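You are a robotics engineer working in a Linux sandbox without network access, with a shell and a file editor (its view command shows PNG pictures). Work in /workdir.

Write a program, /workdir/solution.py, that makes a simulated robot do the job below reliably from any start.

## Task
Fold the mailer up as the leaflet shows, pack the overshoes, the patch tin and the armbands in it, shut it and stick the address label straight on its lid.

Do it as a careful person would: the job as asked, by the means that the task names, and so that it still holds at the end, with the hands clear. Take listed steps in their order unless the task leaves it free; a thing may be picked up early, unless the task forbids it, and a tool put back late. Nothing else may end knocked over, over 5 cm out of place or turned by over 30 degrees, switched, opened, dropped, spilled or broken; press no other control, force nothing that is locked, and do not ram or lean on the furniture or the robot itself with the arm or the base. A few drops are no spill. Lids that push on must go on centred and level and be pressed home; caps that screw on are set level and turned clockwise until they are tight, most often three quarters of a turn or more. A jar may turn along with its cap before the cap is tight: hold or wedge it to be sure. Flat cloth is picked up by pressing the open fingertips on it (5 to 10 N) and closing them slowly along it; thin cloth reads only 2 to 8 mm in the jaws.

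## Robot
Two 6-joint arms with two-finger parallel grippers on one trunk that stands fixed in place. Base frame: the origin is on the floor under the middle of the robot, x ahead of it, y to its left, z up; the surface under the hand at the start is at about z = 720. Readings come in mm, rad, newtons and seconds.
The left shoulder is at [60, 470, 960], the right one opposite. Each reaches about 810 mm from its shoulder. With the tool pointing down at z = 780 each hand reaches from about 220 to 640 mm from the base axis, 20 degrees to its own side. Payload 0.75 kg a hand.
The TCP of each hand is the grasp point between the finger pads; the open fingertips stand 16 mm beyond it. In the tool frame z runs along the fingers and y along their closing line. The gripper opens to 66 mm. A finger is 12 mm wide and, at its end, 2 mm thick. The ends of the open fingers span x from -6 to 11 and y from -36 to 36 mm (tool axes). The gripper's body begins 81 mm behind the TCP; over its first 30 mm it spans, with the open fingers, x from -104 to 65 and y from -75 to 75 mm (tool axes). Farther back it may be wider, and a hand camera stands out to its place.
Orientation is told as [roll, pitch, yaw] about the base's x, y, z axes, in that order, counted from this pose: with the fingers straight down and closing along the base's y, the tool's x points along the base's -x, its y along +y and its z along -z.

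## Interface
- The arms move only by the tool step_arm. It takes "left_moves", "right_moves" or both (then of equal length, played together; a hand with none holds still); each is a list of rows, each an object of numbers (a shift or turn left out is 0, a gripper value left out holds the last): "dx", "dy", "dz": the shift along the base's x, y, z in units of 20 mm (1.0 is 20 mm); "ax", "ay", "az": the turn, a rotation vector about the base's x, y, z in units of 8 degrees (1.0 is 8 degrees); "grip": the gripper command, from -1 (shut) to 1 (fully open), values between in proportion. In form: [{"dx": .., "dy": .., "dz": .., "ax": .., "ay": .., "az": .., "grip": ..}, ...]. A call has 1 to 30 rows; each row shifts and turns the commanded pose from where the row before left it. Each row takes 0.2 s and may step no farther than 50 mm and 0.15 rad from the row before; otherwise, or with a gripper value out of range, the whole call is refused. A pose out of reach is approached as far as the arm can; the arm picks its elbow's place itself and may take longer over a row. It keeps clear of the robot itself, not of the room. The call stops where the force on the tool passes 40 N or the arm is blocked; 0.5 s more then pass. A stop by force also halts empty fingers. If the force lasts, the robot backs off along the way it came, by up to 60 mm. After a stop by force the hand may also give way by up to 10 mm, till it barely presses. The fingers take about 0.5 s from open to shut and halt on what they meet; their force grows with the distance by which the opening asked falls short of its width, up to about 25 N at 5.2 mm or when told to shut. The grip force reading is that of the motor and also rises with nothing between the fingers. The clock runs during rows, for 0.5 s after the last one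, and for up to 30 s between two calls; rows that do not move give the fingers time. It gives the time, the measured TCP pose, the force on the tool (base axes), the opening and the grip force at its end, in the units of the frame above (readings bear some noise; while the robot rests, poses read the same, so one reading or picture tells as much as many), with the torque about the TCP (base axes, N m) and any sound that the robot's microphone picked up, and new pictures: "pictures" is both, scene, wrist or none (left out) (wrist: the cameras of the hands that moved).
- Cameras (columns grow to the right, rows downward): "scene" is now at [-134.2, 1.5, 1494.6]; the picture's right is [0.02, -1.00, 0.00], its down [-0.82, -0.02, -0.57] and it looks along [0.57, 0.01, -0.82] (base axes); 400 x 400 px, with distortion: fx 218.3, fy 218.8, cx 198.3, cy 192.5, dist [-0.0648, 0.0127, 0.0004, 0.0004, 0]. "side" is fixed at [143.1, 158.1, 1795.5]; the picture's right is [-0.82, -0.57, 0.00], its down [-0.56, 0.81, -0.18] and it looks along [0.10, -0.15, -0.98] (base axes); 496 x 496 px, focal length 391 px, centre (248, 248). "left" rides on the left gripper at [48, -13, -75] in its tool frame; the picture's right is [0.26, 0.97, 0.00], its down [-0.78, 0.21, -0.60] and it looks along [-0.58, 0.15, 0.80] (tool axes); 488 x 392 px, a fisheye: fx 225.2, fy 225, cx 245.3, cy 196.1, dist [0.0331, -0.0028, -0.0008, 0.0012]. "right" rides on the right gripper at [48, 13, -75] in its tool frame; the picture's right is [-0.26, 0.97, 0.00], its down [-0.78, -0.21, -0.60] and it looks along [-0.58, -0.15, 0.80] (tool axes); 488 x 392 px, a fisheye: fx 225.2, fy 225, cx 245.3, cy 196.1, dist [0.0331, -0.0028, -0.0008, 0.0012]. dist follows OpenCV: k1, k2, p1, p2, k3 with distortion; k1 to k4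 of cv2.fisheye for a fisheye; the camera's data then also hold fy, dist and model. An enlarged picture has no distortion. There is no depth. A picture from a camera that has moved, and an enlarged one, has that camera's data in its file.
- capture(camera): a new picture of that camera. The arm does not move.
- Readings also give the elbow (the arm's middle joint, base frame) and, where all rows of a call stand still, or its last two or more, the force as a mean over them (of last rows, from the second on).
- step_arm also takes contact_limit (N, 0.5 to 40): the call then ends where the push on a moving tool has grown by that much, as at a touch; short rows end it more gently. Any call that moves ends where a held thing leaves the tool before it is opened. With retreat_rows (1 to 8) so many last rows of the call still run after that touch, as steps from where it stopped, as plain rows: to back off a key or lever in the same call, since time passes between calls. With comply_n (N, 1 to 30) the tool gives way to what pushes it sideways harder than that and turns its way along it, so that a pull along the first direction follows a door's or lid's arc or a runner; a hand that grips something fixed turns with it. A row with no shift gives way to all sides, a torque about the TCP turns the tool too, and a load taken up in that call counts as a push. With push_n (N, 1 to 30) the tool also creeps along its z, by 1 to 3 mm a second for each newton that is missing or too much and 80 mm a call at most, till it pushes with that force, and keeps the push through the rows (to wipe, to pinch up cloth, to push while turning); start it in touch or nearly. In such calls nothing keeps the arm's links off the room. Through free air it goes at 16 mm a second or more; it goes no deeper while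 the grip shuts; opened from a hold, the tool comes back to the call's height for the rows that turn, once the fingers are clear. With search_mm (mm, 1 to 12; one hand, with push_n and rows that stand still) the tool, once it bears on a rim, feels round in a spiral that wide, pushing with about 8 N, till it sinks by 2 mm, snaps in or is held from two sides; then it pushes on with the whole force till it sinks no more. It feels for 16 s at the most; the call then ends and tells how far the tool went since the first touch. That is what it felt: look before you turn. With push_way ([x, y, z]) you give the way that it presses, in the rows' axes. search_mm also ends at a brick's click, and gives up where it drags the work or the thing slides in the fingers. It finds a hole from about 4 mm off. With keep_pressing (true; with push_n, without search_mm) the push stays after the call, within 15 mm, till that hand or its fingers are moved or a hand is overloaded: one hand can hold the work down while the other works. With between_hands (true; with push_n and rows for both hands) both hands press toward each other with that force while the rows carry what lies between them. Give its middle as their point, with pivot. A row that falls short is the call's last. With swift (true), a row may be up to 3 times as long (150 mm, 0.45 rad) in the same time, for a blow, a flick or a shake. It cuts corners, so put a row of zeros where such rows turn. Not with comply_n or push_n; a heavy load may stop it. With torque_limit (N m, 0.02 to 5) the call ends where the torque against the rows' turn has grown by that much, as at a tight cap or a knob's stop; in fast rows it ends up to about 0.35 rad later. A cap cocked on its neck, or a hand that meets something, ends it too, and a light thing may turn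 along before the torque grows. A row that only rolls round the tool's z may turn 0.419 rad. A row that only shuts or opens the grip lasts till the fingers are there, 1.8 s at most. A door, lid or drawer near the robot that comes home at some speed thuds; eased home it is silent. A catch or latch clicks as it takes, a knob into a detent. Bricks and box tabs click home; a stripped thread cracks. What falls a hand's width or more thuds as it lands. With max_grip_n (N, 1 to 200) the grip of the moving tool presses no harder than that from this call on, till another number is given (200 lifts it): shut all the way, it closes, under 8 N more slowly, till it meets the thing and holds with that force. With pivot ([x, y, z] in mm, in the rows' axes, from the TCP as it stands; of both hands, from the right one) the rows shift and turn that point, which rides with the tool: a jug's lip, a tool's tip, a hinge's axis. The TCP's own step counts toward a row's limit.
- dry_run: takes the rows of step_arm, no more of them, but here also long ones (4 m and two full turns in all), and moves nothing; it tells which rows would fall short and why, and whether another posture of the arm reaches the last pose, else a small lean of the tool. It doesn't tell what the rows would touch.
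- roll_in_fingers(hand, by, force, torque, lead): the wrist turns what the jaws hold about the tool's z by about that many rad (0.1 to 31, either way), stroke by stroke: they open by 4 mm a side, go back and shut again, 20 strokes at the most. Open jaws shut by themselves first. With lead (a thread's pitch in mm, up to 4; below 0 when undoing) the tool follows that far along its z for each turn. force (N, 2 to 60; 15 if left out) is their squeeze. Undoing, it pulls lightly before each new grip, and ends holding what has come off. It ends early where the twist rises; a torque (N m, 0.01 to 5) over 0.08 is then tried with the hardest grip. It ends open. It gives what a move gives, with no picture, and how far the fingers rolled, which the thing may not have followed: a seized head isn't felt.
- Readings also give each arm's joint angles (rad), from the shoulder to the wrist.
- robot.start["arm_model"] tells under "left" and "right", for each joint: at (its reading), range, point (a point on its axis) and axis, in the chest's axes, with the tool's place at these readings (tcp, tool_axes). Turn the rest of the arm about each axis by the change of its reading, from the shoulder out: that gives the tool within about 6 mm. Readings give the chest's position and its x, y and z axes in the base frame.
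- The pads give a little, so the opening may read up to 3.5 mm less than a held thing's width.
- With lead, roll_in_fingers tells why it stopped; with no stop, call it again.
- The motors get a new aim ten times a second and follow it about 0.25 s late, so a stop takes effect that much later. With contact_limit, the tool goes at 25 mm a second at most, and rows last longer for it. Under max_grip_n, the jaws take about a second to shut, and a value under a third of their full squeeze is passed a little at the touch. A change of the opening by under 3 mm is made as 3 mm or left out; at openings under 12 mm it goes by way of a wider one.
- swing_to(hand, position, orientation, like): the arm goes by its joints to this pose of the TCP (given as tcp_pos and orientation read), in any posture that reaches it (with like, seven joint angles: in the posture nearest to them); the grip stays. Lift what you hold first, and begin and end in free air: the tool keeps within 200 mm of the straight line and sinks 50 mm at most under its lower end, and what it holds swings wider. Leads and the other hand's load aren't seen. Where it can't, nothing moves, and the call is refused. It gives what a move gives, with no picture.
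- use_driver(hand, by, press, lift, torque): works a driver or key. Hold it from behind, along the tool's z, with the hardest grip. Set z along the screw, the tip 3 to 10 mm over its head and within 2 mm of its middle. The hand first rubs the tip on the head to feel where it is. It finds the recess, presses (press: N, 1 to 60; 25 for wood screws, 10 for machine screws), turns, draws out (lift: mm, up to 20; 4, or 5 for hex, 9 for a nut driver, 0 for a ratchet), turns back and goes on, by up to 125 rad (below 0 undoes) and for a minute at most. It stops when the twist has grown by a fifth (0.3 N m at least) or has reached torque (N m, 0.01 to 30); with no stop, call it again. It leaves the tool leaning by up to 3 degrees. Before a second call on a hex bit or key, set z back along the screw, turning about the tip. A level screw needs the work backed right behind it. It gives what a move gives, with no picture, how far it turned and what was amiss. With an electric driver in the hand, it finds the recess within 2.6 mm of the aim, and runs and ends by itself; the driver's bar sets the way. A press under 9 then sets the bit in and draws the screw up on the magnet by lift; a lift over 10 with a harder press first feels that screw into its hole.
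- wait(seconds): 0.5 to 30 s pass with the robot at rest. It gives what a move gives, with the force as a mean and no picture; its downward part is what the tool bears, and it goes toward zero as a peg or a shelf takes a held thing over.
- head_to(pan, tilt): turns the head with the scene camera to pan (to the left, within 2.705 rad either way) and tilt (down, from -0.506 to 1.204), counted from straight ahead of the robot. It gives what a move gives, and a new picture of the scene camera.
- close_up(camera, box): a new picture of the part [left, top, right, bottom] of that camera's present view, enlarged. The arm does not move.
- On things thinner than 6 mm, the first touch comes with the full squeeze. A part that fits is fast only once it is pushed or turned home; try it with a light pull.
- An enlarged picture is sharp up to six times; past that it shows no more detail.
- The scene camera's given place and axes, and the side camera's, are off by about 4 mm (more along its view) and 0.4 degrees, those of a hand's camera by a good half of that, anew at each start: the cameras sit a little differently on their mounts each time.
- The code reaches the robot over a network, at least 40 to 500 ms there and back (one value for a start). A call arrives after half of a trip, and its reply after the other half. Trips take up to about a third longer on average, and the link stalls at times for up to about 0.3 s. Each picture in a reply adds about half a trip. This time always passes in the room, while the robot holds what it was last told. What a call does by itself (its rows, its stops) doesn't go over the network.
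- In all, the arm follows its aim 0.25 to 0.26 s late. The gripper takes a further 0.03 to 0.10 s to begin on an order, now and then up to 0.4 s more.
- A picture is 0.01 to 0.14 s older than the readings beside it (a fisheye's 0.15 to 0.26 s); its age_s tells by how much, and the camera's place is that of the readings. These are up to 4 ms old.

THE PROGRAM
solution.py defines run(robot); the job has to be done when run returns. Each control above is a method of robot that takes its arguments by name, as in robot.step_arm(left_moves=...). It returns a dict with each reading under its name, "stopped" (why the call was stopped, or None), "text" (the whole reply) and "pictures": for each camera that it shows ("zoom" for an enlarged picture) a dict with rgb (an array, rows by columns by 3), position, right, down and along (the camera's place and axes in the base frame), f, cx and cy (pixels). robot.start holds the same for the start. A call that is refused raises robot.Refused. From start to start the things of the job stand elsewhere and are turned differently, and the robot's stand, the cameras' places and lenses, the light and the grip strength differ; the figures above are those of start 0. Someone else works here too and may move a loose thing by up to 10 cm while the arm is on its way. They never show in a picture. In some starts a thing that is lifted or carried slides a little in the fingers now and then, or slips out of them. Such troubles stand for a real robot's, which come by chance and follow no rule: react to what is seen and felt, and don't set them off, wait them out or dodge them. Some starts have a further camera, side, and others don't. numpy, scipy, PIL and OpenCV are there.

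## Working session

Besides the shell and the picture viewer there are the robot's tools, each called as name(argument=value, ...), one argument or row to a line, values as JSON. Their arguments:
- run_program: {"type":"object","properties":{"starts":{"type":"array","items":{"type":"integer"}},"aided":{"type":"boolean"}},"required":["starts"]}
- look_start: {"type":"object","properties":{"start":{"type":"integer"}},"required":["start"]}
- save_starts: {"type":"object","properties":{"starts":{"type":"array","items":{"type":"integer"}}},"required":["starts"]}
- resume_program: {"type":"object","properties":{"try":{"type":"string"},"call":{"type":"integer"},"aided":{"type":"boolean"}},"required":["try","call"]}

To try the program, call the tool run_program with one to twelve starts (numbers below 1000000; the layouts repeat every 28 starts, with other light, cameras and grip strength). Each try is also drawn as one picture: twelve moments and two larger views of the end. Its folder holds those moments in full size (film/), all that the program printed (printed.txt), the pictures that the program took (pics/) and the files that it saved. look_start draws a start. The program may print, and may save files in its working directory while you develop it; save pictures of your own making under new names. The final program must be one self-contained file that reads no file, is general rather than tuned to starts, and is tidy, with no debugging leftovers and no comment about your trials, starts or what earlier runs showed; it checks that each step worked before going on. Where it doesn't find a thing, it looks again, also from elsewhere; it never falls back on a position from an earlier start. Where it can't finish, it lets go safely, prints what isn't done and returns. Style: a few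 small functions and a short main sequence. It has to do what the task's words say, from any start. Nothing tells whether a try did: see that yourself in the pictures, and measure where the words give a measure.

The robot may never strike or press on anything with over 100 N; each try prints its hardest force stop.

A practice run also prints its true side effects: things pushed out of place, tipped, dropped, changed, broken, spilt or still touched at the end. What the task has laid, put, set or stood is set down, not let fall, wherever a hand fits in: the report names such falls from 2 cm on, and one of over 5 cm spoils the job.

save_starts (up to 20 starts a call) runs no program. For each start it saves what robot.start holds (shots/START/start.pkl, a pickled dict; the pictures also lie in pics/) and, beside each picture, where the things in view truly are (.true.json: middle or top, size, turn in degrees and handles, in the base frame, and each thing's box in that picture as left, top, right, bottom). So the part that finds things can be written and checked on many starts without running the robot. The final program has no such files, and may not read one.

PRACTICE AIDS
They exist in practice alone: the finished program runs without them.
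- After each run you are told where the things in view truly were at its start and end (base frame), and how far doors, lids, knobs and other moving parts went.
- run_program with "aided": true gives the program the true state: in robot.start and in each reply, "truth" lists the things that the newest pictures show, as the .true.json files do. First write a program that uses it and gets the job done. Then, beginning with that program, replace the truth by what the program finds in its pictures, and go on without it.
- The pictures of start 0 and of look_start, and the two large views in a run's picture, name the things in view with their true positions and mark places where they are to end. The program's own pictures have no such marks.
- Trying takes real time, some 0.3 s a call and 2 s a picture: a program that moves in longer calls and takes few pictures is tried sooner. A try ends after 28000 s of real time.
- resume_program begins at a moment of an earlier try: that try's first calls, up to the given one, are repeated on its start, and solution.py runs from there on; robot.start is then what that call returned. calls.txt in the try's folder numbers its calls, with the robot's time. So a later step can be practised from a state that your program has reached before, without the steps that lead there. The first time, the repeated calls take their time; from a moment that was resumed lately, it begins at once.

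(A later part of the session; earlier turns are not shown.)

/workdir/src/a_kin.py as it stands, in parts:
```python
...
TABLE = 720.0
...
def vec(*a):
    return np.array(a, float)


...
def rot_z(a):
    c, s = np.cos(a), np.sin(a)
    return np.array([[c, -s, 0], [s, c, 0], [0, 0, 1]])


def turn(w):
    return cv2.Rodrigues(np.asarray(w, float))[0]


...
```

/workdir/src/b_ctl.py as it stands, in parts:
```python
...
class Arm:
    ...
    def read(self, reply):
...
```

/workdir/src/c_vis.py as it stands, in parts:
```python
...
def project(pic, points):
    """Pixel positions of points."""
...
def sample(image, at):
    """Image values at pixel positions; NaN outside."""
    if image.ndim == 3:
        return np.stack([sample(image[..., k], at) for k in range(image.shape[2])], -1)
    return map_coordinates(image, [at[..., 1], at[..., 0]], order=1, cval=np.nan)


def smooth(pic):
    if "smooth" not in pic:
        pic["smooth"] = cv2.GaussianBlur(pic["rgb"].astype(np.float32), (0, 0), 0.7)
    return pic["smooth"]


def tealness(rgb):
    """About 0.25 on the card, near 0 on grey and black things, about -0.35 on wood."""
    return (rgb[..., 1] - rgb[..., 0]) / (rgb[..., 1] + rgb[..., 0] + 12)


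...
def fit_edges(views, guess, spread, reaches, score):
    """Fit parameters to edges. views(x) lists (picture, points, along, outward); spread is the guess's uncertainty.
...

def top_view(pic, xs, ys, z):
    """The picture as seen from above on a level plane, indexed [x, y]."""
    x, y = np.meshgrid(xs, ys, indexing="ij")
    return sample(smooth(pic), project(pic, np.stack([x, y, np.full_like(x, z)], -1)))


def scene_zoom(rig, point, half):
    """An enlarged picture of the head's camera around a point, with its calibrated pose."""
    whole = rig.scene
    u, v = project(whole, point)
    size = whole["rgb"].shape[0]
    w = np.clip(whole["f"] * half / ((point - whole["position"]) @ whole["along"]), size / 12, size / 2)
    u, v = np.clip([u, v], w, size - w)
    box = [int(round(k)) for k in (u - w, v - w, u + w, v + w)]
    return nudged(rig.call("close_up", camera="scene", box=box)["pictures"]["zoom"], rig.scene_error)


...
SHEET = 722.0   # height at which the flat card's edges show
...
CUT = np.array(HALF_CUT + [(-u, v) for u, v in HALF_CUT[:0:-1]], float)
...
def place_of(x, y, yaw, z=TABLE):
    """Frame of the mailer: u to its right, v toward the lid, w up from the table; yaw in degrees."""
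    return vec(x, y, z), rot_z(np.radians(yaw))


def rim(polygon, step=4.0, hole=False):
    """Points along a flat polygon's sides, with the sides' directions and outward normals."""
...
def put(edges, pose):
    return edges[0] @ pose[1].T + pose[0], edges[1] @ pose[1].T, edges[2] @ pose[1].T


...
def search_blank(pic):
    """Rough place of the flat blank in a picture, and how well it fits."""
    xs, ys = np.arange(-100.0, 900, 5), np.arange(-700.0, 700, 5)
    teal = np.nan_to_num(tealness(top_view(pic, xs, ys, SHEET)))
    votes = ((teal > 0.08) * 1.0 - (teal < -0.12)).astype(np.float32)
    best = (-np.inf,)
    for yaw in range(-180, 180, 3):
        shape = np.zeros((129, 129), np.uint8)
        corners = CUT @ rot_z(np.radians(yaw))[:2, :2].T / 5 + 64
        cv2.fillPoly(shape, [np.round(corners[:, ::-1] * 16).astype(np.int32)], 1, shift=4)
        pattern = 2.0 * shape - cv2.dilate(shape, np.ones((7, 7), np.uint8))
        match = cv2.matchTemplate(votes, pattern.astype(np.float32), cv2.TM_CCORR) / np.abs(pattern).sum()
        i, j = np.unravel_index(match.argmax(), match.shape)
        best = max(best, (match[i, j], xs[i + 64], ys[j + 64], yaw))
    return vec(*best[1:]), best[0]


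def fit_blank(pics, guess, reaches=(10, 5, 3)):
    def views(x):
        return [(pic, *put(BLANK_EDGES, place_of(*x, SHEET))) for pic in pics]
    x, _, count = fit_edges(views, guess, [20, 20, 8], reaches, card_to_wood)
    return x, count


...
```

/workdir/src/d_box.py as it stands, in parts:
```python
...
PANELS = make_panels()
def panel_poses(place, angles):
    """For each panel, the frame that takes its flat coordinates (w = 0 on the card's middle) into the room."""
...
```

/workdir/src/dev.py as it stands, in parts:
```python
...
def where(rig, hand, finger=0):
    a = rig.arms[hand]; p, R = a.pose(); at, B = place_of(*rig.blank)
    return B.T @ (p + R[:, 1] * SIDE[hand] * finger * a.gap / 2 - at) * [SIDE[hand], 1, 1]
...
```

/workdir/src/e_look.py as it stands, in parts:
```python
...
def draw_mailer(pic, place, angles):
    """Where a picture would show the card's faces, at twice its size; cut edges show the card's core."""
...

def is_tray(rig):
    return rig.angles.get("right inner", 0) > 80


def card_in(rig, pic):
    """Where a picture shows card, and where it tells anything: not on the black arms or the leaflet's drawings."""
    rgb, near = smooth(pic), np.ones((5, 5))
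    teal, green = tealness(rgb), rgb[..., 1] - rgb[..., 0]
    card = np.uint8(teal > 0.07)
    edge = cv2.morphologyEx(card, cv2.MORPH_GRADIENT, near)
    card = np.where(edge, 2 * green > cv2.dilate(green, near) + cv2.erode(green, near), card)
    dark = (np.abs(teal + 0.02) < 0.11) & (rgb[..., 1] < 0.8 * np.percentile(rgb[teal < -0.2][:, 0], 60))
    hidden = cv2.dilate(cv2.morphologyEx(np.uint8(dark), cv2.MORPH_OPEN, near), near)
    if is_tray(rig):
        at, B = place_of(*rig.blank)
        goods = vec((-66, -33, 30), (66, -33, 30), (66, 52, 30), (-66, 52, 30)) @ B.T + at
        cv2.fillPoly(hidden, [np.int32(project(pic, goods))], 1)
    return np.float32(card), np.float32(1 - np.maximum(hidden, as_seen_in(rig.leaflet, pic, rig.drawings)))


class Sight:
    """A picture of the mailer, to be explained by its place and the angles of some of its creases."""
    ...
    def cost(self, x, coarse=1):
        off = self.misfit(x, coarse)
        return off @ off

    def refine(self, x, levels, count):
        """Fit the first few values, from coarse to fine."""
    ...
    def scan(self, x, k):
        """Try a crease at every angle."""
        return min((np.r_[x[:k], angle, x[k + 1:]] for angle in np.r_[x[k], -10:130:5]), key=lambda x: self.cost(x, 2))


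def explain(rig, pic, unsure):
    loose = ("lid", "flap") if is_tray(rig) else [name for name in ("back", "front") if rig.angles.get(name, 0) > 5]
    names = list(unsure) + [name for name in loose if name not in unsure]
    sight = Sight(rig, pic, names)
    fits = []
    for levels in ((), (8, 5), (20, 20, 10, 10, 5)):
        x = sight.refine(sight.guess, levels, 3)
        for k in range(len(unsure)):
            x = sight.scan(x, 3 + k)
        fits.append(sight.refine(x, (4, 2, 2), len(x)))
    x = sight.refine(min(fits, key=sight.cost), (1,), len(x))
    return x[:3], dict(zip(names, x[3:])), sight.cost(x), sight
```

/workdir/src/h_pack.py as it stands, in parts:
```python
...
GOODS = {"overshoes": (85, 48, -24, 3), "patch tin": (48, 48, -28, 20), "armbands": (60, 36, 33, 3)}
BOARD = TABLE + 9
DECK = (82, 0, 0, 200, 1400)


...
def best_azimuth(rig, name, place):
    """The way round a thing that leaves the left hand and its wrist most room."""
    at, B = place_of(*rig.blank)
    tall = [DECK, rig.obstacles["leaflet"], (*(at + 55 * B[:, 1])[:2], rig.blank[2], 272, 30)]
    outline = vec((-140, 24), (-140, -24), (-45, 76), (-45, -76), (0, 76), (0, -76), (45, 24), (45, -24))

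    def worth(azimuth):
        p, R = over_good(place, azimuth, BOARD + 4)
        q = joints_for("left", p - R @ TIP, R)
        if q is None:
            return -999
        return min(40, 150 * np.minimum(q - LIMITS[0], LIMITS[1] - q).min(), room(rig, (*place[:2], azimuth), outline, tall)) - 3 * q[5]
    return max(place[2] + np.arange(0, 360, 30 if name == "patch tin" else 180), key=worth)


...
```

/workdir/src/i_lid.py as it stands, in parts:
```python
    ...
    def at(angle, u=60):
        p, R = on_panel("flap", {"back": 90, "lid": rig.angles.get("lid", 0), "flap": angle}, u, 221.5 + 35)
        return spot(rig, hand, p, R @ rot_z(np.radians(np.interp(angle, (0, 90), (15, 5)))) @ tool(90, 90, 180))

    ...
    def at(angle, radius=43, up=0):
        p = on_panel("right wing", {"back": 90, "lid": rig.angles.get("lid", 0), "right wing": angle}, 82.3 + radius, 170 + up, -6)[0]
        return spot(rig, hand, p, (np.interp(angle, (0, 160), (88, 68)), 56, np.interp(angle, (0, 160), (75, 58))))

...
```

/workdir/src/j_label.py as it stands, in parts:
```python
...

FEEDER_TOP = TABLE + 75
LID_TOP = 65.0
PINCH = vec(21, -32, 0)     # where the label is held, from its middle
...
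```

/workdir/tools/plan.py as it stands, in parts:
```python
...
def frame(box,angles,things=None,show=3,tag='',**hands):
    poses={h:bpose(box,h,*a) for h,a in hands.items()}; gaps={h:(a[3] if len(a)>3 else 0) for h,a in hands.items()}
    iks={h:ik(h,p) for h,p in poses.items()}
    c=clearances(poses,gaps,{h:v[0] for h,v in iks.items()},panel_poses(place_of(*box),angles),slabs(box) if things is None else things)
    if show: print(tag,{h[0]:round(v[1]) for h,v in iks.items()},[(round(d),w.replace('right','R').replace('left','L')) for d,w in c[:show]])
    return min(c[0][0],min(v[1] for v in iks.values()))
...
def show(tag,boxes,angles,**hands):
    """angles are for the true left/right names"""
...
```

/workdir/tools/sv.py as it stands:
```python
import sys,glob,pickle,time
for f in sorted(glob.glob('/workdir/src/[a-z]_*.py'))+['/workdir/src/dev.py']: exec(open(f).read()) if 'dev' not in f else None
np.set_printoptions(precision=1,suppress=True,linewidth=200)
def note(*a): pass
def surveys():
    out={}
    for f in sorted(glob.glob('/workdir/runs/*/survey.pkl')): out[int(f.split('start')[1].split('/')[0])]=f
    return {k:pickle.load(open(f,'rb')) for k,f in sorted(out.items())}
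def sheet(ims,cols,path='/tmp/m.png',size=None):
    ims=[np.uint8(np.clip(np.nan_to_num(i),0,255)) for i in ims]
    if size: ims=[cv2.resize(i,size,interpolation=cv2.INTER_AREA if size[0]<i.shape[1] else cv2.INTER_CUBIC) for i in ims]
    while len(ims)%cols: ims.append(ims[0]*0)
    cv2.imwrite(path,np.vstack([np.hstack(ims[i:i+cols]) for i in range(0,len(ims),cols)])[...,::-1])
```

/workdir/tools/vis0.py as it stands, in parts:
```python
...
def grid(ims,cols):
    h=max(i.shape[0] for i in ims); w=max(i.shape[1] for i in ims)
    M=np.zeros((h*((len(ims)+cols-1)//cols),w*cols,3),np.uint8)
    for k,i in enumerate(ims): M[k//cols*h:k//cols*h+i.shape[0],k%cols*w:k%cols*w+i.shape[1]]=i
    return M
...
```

View /tmp/m.png

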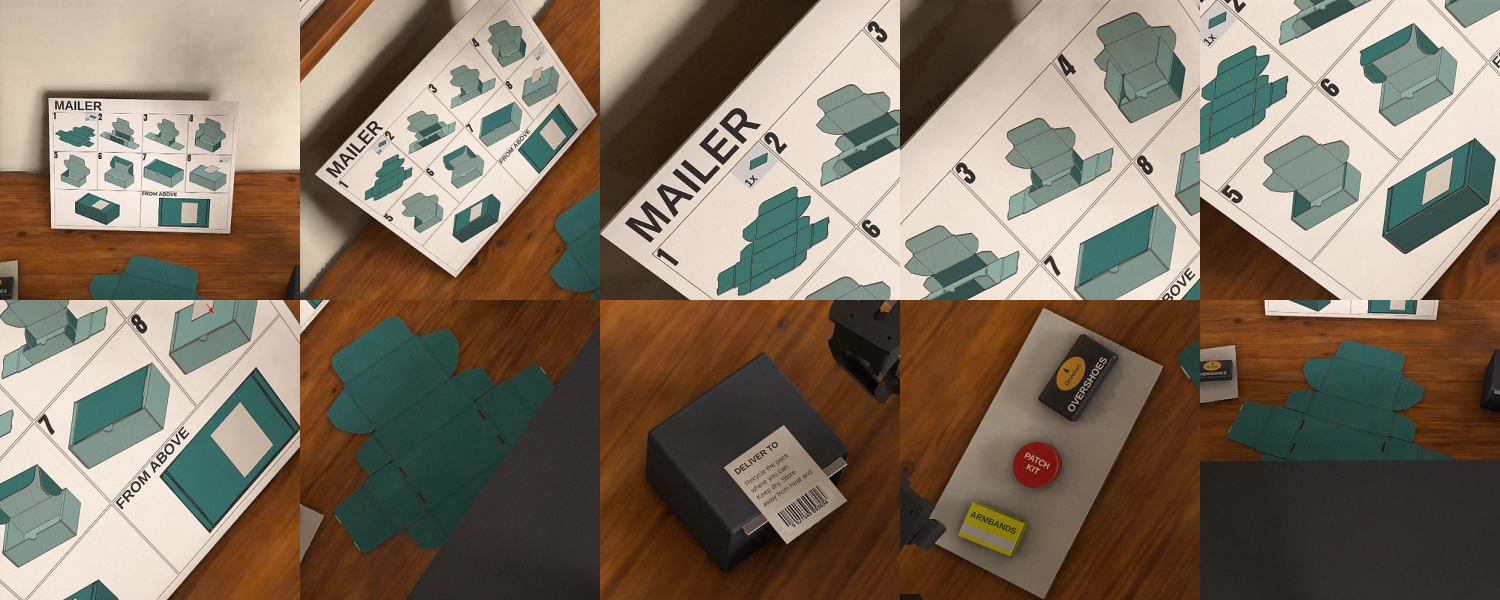

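```bash
cd /workdir
cat > /tmp/ed.py <<'E'
import re
p='/workdir/src/c_vis.py'; s=open(p).read()
a=s.index('def top_view('); b=s.index('def scene_zoom(')
s=s[:a]+'''def grid(middle, half, cell, z):
    """Points of a level oblong, indexed [x, y]."""
    x, y = np.meshgrid(*[np.arange(-h, h + 0.1, cell) for h in half], indexing="ij")
    return np.stack([x + middle[0], y + middle[1], np.full_like(x, z)], -1)


def colours(pic, points):
    return sample(smooth(pic), project(pic, points))


def oblong(length, width):
    return vec((1, 1), (1, -1), (-1, -1), (-1, 1)) * [length / 2, width / 2]


def disc(radius):
    return cv2.getStructuringElement(cv2.MORPH_ELLIPSE, (2 * round(radius) + 1,) * 2)


def search(points, votes, outline, yaws, ring):
    """The place on a grid where an outline has most votes inside and fewest in a ring round it, and how well it fits."""
    cell = np.linalg.norm(points[1, 0] - points[0, 0])
    half = int((np.linalg.norm(outline, axis=1).max() + ring) / cell) + 1
    votes = np.pad(cv2.GaussianBlur(np.float32(votes), (0, 0), 0.3 * ring / cell), half)
    best = (-np.inf,)
    for yaw in yaws:
        shape = np.zeros((2 * half + 1,) * 2, np.uint8)
        corners = outline @ rot_z(np.radians(yaw))[:2, :2].T / cell + half
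        cv2.fillPoly(shape, [np.int32(np.round(16 * corners[:, ::-1]))], 1, shift=4)
        pattern = np.float32(2.0 * shape - cv2.dilate(shape, disc(ring / cell)))
        match = cv2.matchTemplate(votes, pattern, cv2.TM_CCORR) / np.abs(pattern).sum()
        i, j = np.unravel_index(match.argmax(), match.shape)
        best = max(best, (match[i, j], *points[i, j, :2], yaw))
    return vec(*best[1:]), best[0]


'''+s[b:]
a=s.index('    xs, ys = np.arange(-100.0'); b=s.index('def fit_blank(')
s=s[:a]+'''    points = grid((400, 0), (450, 650), 5, SHEET)
    teal = tealness(colours(pic, points))
    return search(points, (teal > 0.08) * 1.0 - (teal < -0.12), CUT, range(-180, 180, 3), 15)


'''+s[b:]
open(p,'w').write(s)

p='/workdir/src/e_look.py'; s=open(p).read()
s=s.replace("0.8 * np.percentile(rgb[teal < -0.2][:, 0], 60))","0.8 * wood_level(pic))")
s=s.replace('''def is_tray(rig):''','''def wood_level(pic):
    """How bright the table is in a picture."""
    rgb = smooth(pic)
    return np.percentile(np.r_[rgb[tealness(rgb) < -0.2][:, 0], 150], 60)


def is_tray(rig):''')
a=s.index('def explain(')
s=s[:a]+'''def explain(rig, pic, unsure):
    """Take the mailer's place and angles from a picture; gives how much of the picture stays unexplained."""
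    loose = ("lid", "flap") if is_tray(rig) else [name for name in ("back", "front") if rig.angles.get(name, 0) > 5]
    names = list(unsure) + [name for name in loose if name not in unsure]
    sight = Sight(rig, pic, names)
    fits = []
    for levels in ((), (8, 5), (20, 20, 10, 10, 5)):
        x = sight.refine(sight.guess, levels, 3)
        for k in range(len(unsure)):
            x = sight.scan(x, 3 + k)
        fits.append(sight.refine(x, (4, 2, 2), len(x)))
    x = sight.refine(min(fits, key=sight.cost), (1,), len(x))
    rig.blank, rig.angles = x[:3], {**rig.angles, **dict(zip(names, x[3:]))}
    return sight.cost(x)


def mailer_picture(rig):
    """An enlarged picture of the head's camera with all of the mailer in it."""
    poses = panel_poses(place_of(*rig.blank), rig.angles)
    points = np.vstack([np.array(PANELS[name][3]) @ R[:, :2].T + p for name, (p, R) in poses.items()])
    low, high = points.min(0), points.max(0)
    return scene_zoom(rig, (low + high) / 2, max(high - low) / 2 + 45)


def look(rig, *unsure):
    """See where the mailer is and how far these creases are folded; gives how far it is from where it was taken to be."""
    before = rig.blank
    for _ in range(3):
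        last = rig.blank
        doubt = explain(rig, mailer_picture(rig), unsure)
        if doubt < 250 and np.linalg.norm(rig.blank - last) < 30:
            break
    seen(rig, before, doubt, unsure)
    return np.linalg.norm((rig.blank - before) * [1, 1, 2])


# ---------------------------------------------------------------- finding the other things

FEEDER_TOP = TABLE + 75
BOARD = TABLE + 9
DECK = vec(182, 0, 835)     # the front edge of the robot's own deck, which hides some of the table
LABEL_EDGES = rim(oblong(60, 80), 3.0)


def is_wood(rgb):
    return tealness(rgb) < -0.14


def is_pale(pic, rgb):
    return (np.abs(tealness(rgb) + 0.03) < 0.09) & (rgb[..., 2] > 0.55 * wood_level(pic))


def over_deck(pic, points):
    """Which points the head's camera sees over the deck."""
    ray, edge = points - pic["position"], DECK - pic["position"]
    return ray[..., 0] * edge[2] < (edge[0] + 8) * ray[..., 2]


def light_to_dark(deep, inner, outer, far):
    return (inner - outer)[..., 2] / 15 * (far[..., 2] < 0.75 * inner[..., 2]) * (np.abs(tealness(inner) + 0.03) < 0.12)


def fit_label(pic, pose, spread, reaches):
    """The label's pose near a guess, by its edges, and the share of them that is seen."""
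    def moved(x):
        return pose[0] + x[:3], turn(np.radians(x[3:])) @ pose[1]
    x, _, count = fit_edges(lambda x: [(pic, *put(LABEL_EDGES, moved(x)))], np.zeros(6), spread, reaches, light_to_dark)
    return moved(x), count / LABEL_EDGES.shape[1]


def heading(R):
    return np.degrees(np.arctan2(R[1, 0], R[0, 0]))


def label_in(pic, points):
    """The place of the label on its feeder, with its free end toward the robot; None if it does not show."""
    pale = cv2.morphologyEx(np.uint8(is_pale(pic, colours(pic, points))), cv2.MORPH_CLOSE, disc(4))
    place, match = search(points, 2.0 * pale - 1, oblong(60, 80), range(-180, 0, 3), 8)
    (at, R), share = fit_label(pic, place_of(*place, FEEDER_TOP), [5, 5, 0.1, 0.1, 0.1, 4], (6, 3, 2))
    note('label', match, share)
    return vec(*at[:2], heading(R)) if match > 0.5 and share > 0.4 else None


def board_in(pic, points):
    rgb = colours(pic, points)
    pale = cv2.morphologyEx(np.uint8(is_pale(pic, rgb)), cv2.MORPH_CLOSE, disc(9))
    return search(points, np.where(pale, 1.0, -1.0 * is_wood(rgb)), oblong(150, 270), range(0, 180, 3), 15)


def leaflet_in(rig, pic, points):
    """The strip of table behind the leaflet's foot."""
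    card = cv2.dilate(draw_mailer(pic, rig.blank, rig.angles)[::2, ::2], disc(3))
    rig.leaflet = pic
    rig.drawings = cv2.dilate(np.uint8((tealness(smooth(pic)) > 0.05) & (card == 0)), disc(2))
    table = is_wood(colours(pic, points)) | (sample(card, project(pic, points)) > 0)
    return search(points, 1.0 - 2 * table, oblong(100, 420), range(-30, 31, 2), 25)


def is_good(name, pic, rgb):
    """Where a thing's own colour shows."""
    r, g, b = np.moveaxis(rgb, -1, 0)
    if name == "patch tin":
        return (g < 0.4 * r) & (b > 0.7 * g) & (r > 0.4 * wood_level(pic))
    if name == "armbands":
        return (g > 0.78 * r) & (g < 1.2 * r) & (b < 0.6 * g)
    return (np.abs(tealness(rgb) + 0.03) < 0.11) & (g < 0.62 * wood_level(pic))


def good_in(name, pic, points, seen, yaws, frame=(np.zeros(3), np.eye(3))):
    """A thing's place on a grid of 2 mm that lies in a frame, and how well it fits."""
    length, width = GOODS[name][:2]
    rgb = colours(pic, points @ frame[1].T + frame[0])
    seen = seen & np.isfinite(rgb[..., 0])
    own = cv2.morphologyEx(np.uint8(is_good(name, pic, rgb) & seen), cv2.MORPH_CLOSE, disc(8))
    round_one = 24 * np.stack([rot_z(a)[:2, 0] for a in np.linspace(0, 2 * np.pi, 24)])
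    outline, yaws = (round_one, [0]) if length == width else (oblong(length, width), yaws)
    return search(points, (2.0 * own - 1) * seen, outline, yaws, 10)
'''
open(p,'w').write(s)
for p,l in (('j_label','FEEDER_TOP = TABLE + 75\n'),('h_pack','BOARD = TABLE + 9\n')):
    p=f'/workdir/src/{p}.py'; s=open(p).read(); open(p,'w').write(s.replace(l,''))
p='/workdir/src/h_pack.py'; s=open(p).read()
s=s.replace('DECK = (82, 0, 0, 200, 1400)\n','').replace('tall = [DECK,','tall = [(DECK[0] - 100, 0, 0, 200, 1400),'); open(p,'w').write(s)
E
python3 /tmp/ed.py; cat > tools/findtest.py <<'E'
exec(open('/workdir/tools/sv.py').read())
N=[]
def note(*a): N.append(a)
class R: pass
S=surveys(); ims=[]
for k,D in S.items():
    rig=R(); rig.blank=D['blank']; rig.angles={}; T=D['T']; m=D['start']['mailer']; off=D['blank']-[*m['centre'][:2],m['yaw']]
    def err(p,n,mod=180):
        e=p-off*[1,1,0]-[*T[n]['centre'][:2],T[n]['yaw']]; e[2]=(e[2]+mod/2)%mod-mod/2; return e.round().astype(int)
    t=time.time(); out=[k]
    p=label_in(D['labelwide'],grid((430,-330),(220,250),2,FEEDER_TOP)); out+=['L',None if p is None else err(p,'address label',360),np.round(N[-1][1:],2).tolist()]
    p,q=board_in(D['boardwide'],grid((430,420),(280,300),4,BOARD)); out+=['B',err(p,'small order board') if 'small order board' in T else p,round(q,2)]
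    p,q=leaflet_in(rig,D['leafwide'],grid((660,40),(170,480),5,TABLE)); out+=['F',p,round(q,2)]
    im=D['leafwide']['rgb'].copy(); at,B=place_of(*p); cv2.polylines(im,[np.int32(project(D['leafwide'],oblong(100,420)@B[:,:2].T+at))],True,(0,0,255),1); im[rig.drawings>0]//=2; ims.append(im[100:340])
    pts=grid((430,400),(250,280),2,BOARD+8)
    for n in GOODS:
        p,q=good_in(n,D['boardwide'],pts,over_deck(D['boardwide'],pts),range(0,180,4)); out+=[n[0],err(p,n)[:2 if n[0]=='p' else 3],round(q,2)]
    out.append('|')
    for n,pic,pose,_ in D['wrist'][:3]:
        az=heading(pose[1]); fr=place_of(*pose[0][:2],az,BOARD+16); pts=grid((0,0),(80,40),2,0)
        p,q=good_in(n,pic,pts,True,range(-20,21,2),fr); w=np.r_[(fr[0]+fr[1]@vec(*p[:2],0))[:2],az+p[2]]; out+=[n[0],err(w,n)[:2 if n[0]=='p' else 3],round(q,2)]
    print(*out,f'{time.time()-t:.1f}s')
sheet(ims,4)
E
python3 tools/findtest.py
```

```text
1 L [1 3 0] [0.8, 1.0] B [-2  0  2] 0.88 F [685.  65.  -8.] 0.57 o [-3  0  0] 0.63 p [-2  1] 0.74 a [-9  1  7] 0.73 | o [-6  0  0] 0.7 p [-4  3] 0.62 a [-4  2  0] 0.66 0.3s
2 L [0 1 0] [0.81, 0.97] B [-2 -1 -2] 0.88 F [655. -65.   4.] 0.56 o [-2 -2 -2] 0.72 p [1 0] 0.73 a [ 1  0 -3] 0.66 | o [-3 -2  0] 0.7 p [-2 -1] 0.77 a [1 0 2] 0.78 0.3s
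3 L [0 3 0] [0.81, 1.0] B [ 0 -2  2] 0.87 F [ 690. -100.   -4.] 0.57 o [ 2  1 -2] 0.69 p [ 1 -1] 0.76 a [-1 -1  1] 0.63 | o [0 1 0] 0.69 p [ 0 -1] 0.77 a [-1 -2  3] 0.79 0.3s
4 L [0 2 0] [0.84, 1.0] B [ 0 -4  2] 0.85 F [690.  55.   4.] 0.57 o [-3 -1  3] 0.77 p [1 0] 0.73 a [ 0 -1 -2] 0.65 | o [-4  1  0] 0.63 p [-1  3] 0.71 a [1 1 2] 0.73 0.3s
6 L [0 2 0] [0.81, 1.0] B [-1 -3  1] 0.87 F [720.  90.   0.] 0.56 o [-2 -4 -6] 0.73 p [0 0] 0.74 a [1 0 1] 0.69 | o [-3  0  0] 0.62 p [-2  1] 0.67 a [-3  1 -2] 0.78 0.3s
7 L [0 2 0] [0.82, 1.0] B [ 0 -4  0] 0.88 F [705. 105.  -6.] 0.57 o [-1 -2  4] 0.74 p [0 0] 0.72 a [-1 -3 -9] 0.64 | o [2 1 0] 0.64 p [1 2] 0.65 a [0 1 2] 0.78 0.3s
8 L [-3  2  0] [0.81, 1.0] B [-1 -3  1] 0.87 F [690.  30.   4.] 0.57 o [ 1 -2  3] 0.73 p [4 0] 0.74 a [ 2 -3  6] 0.65 | o [0 0 0] 0.62 p [2 1] 0.48 a [2 0 2] 0.78 0.3s
10 L [0 2 0] [0.83, 1.0] B [0 0 0] 0.88 F [635. -70.  -8.] 0.56 o [ 0 -2  2] 0.78 p [ 1 -1] 0.76 a [-1 -2 -3] 0.69 | o [-2  2 -2] 0.62 p [-2  1] 0.75 a [-1  0 -2] 0.75 0.3s
11 L [2 2 0] [0.81, 1.0] B [-3 -2  1] 0.87 F [655. -50.   4.] 0.57 o [0 0 0] 0.72 p [-2 -1] 0.73 a [-11  -3   3] 0.79 | o [-1 -3  0] 0.68 p [-1  3] 0.68 a [-3  3 11] 0.6 0.3s
12 L [-4  1 -1] [0.82, 1.0] B [ 2 -4 -1] 0.88 F [655.  10.   0.] 0.57 o [ 3 -2  0] 0.67 p [ 5 -1] 0.75 a [ 4 -3 -9] 0.63 | o [5 0 0] 0.68 p [ 6 -1] 0.61 a [ 4 -3 -2] 0.64 0.3s
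13 L [-1  2  0] [0.81, 1.0] B [ 2 -4  1] 0.7 F [655.  85.   6.] 0.57 o [264 294  40] 0.48 p [ 2 -1] 0.77 a [-1 -2  3] 0.64 | o [-3 -1 -2] 0.6 p [-1 -2] 0.76 a [-1  0  0] 0.79 0.3s
15 L [-2  1  0] [0.82, 1.0] B [-1 -2  0] 0.88 F [640. -15.   6.] 0.56 o [ 0 -2 -1] 0.7 p [ 3 -2] 0.76 a [ 1 -3  2] 0.64 | o [-2 -4  0] 0.69 p [ 1 -2] 0.68 a [ 1 -2  0] 0.65 0.3s
20 L [3 3 0] [0.8, 1.0] B [-5  1 -1] 0.86 F [690. -90.  -4.] 0.57 o [2 2 0] 0.71 p [-3  0] 0.75 a [-7 -3  3] 0.62 | o [-2  3  0] 0.64 p [-3  2] 0.74 a [-4  2  3] 0.78 0.3s
27 L [ 51  51 -90] [0.62, 0.5] B [-1 -6  0] 0.87 F [645. 190.   6.] 0.56 o [ 4 -3 -5] 0.6 p [ 0 -2] 0.75 a [-8 -5 -2] 0.76 | o [-2  0  0] 0.68 p [1 1] 0.58 a [0 1 2] 0.77 0.3s
```

View /tmp/m.png

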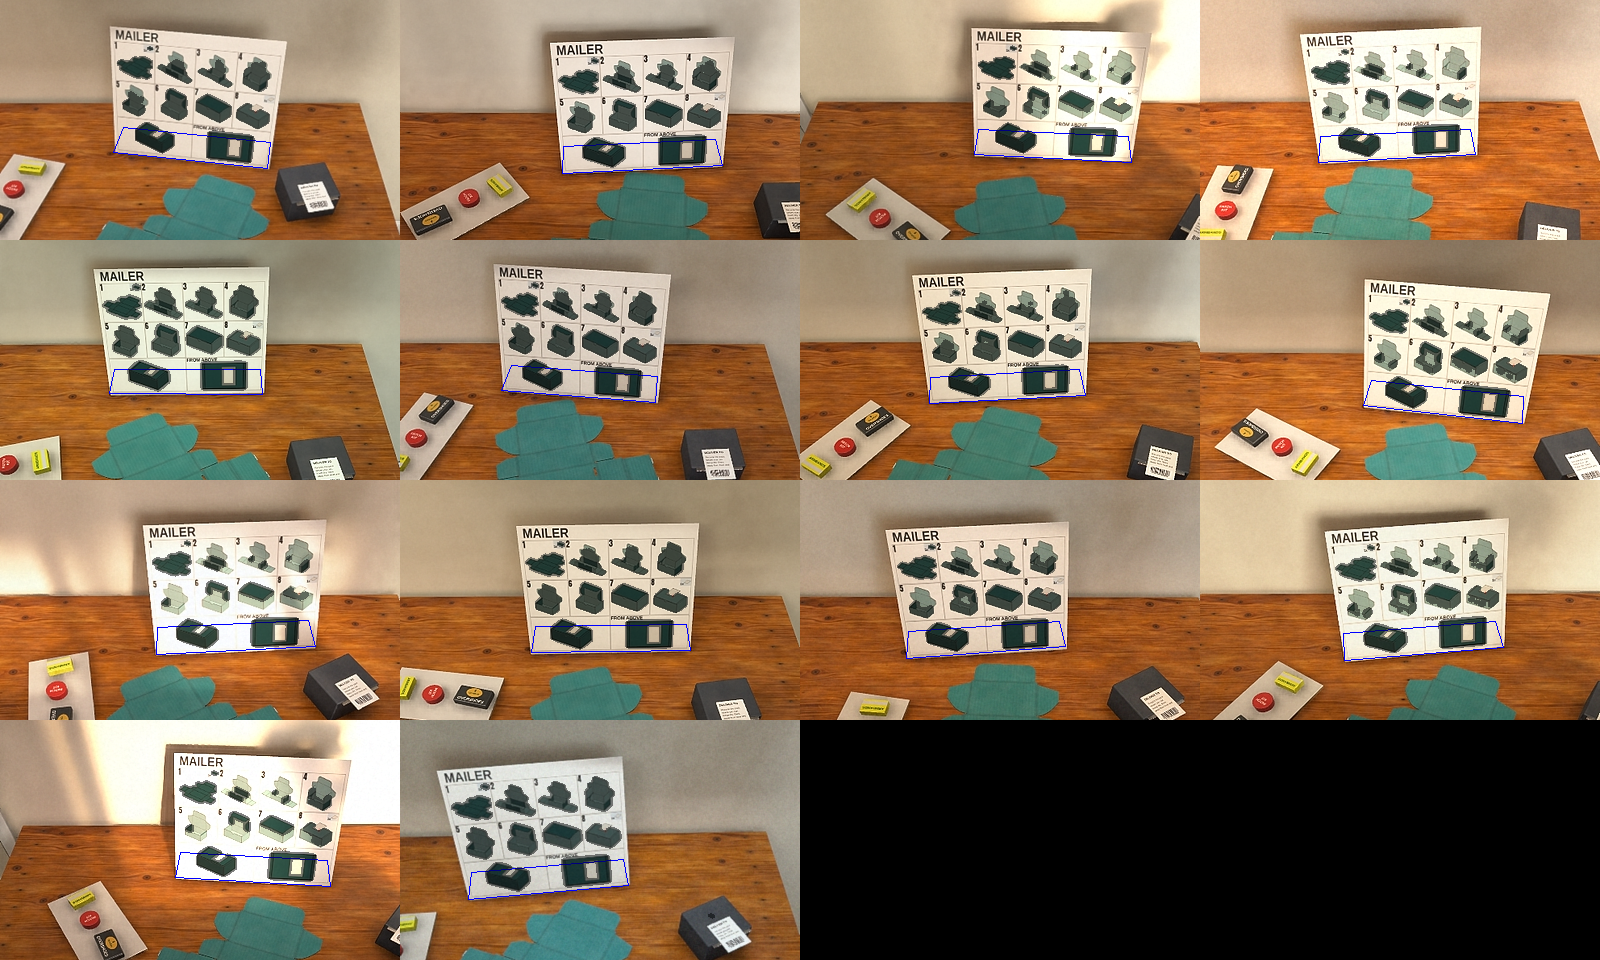

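```bash
cd /workdir && python3 - <<'E'
exec(open('/workdir/tools/sv.py').read())
S=surveys(); ims=[]
for k,D in S.items():
    T=D['T']; m=D['start']['mailer']; off=(D['blank']-[*m['centre'][:2],m['yaw']])*[1,1,0]
    def c(pic,n,uv,z):
        at,B=place_of(*(vec(*T[n]['centre'][:2],T[n]['yaw'])+off),z); P=np.array([at+B@vec(*p,0) for p in uv]); return np.nanmedian(colours(pic,P),0)
    L=D['labelwide']; Bd=D['boardwide']; w=wood_level(L); wb=wood_level(Bd); W=D['wrist'][0][1]; ww=wood_level(W)
    f=c(L,'address label',[(-45,20),(45,20),(0,70),(30,70),(-30,70)],795); l=c(L,'address label',[(24,v) for v in range(-30,30,6)],795)
    b=c(Bd,'patch tin',[(50,0),(-50,0),(50,20),(-50,20)],729); o=c(Bd,'overshoes',[(u,v) for u in(-33,33) for v in(0,8,16)],746); ow=c(W,'overshoes',[(u,v) for u in(-33,33) for v in(0,8,16)],746);bw=c(W,'patch tin',[(40,0),(-40,0),(40,-40),(-40,-40)],729)
    print(k,round(w),round(wb),round(ww),'feed %.2f lab %.2f board %.2f over %.2f overW %.2f boardW %.2f'%(f[2]/w,l[2]/w,b[2]/wb,o[1]/wb,ow[1]/ww,bw[1]/ww),'teal',*[round(float(tealness(x)),2) for x in (f,l,b,o,ow,bw)])
for k,i in ((11,2),(12,2),(15,2),(8,1),(27,1),(13,0),(6,0),(10,0)):
    n,pic,pose,_=S[k]['wrist'][i]; fr=place_of(*pose[0][:2],heading(pose[1]),BOARD+16); pts=grid((0,0),(80,40),1,0)
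    rgb=colours(pic,pts@fr[1].T+fr[0]); ims+=[rgb,is_good(n,pic,rgb)[...,None]*np.ones(3)*255]
sheet(ims,16,size=(97,193))
E
```

```text
1 151 160 180 feed 0.50 lab 1.53 board 1.15 over 0.35 overW 0.30 boardW 1.07 teal -0.01 -0.01 -0.04 -0.03 -0.05 -0.06
2 136 133 158 feed 0.42 lab 1.35 board 1.05 over 0.36 overW 0.27 boardW 1.06 teal -0.01 -0.04 -0.07 -0.05 -0.06 -0.08
3 159 135 130 feed 0.36 lab 1.12 board 1.06 over 0.31 overW 0.39 boardW 1.24 teal -0.02 -0.05 -0.05 -0.05 -0.03 -0.04
4 207 218 194 feed 0.40 lab 1.16 board 0.96 over 0.37 overW 0.26 boardW 1.07 teal -0.06 -0.0 -0.02 -0.09 -0.09 -0.08
6 149 162 168 feed 0.48 lab 1.50 board 1.09 over 0.37 overW 0.35 boardW 1.11 teal 0.02 0.01 -0.02 -0.01 -0.04 -0.06
7 134 148 151 feed 0.47 lab 1.53 board 1.15 over 0.38 overW 0.32 boardW 1.22 teal -0.01 -0.02 -0.04 -0.04 -0.03 -0.05
8 152 148 171 feed 0.40 lab 1.31 board 1.05 over 0.36 overW 0.35 boardW 1.07 teal -0.03 -0.03 -0.06 -0.04 -0.06 -0.07
10 177 185 198 feed 0.46 lab 1.37 board 1.12 over 0.37 overW 0.29 boardW 1.22 teal -0.03 0.0 -0.04 -0.05 -0.03 -0.01
11 170 179 171 feed 0.43 lab 1.31 board 1.05 over 0.33 overW 0.65 boardW 1.34 teal -0.04 -0.02 -0.05 -0.05 -0.05 -0.03
12 142 159 157 feed 0.46 lab 1.42 board 1.11 over 0.35 overW 0.27 boardW 1.13 teal -0.01 -0.03 -0.04 -0.04 -0.04 -0.05
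13 149 148 125 feed 0.40 lab 1.24 board 0.97 over 0.34 overW 0.20 boardW 1.18 teal -0.04 -0.05 -0.07 -0.06 -0.02 -0.05
15 160 157 153 feed 0.39 lab 1.12 board 0.98 over 0.33 overW 0.26 boardW 1.10 teal -0.03 -0.05 -0.06 -0.05 -0.06 -0.07
20 162 165 132 feed 0.46 lab 1.39 board 1.10 over 0.34 overW 0.56 boardW 1.06 teal -0.03 -0.0 -0.06 -0.06 -0.04 -0.06
27 148 140 175 feed 0.54 lab 1.60 board 1.20 over 0.30 overW 0.27 boardW 1.12 teal 0.03 0.01 -0.01 0.0 -0.04 -0.06
```

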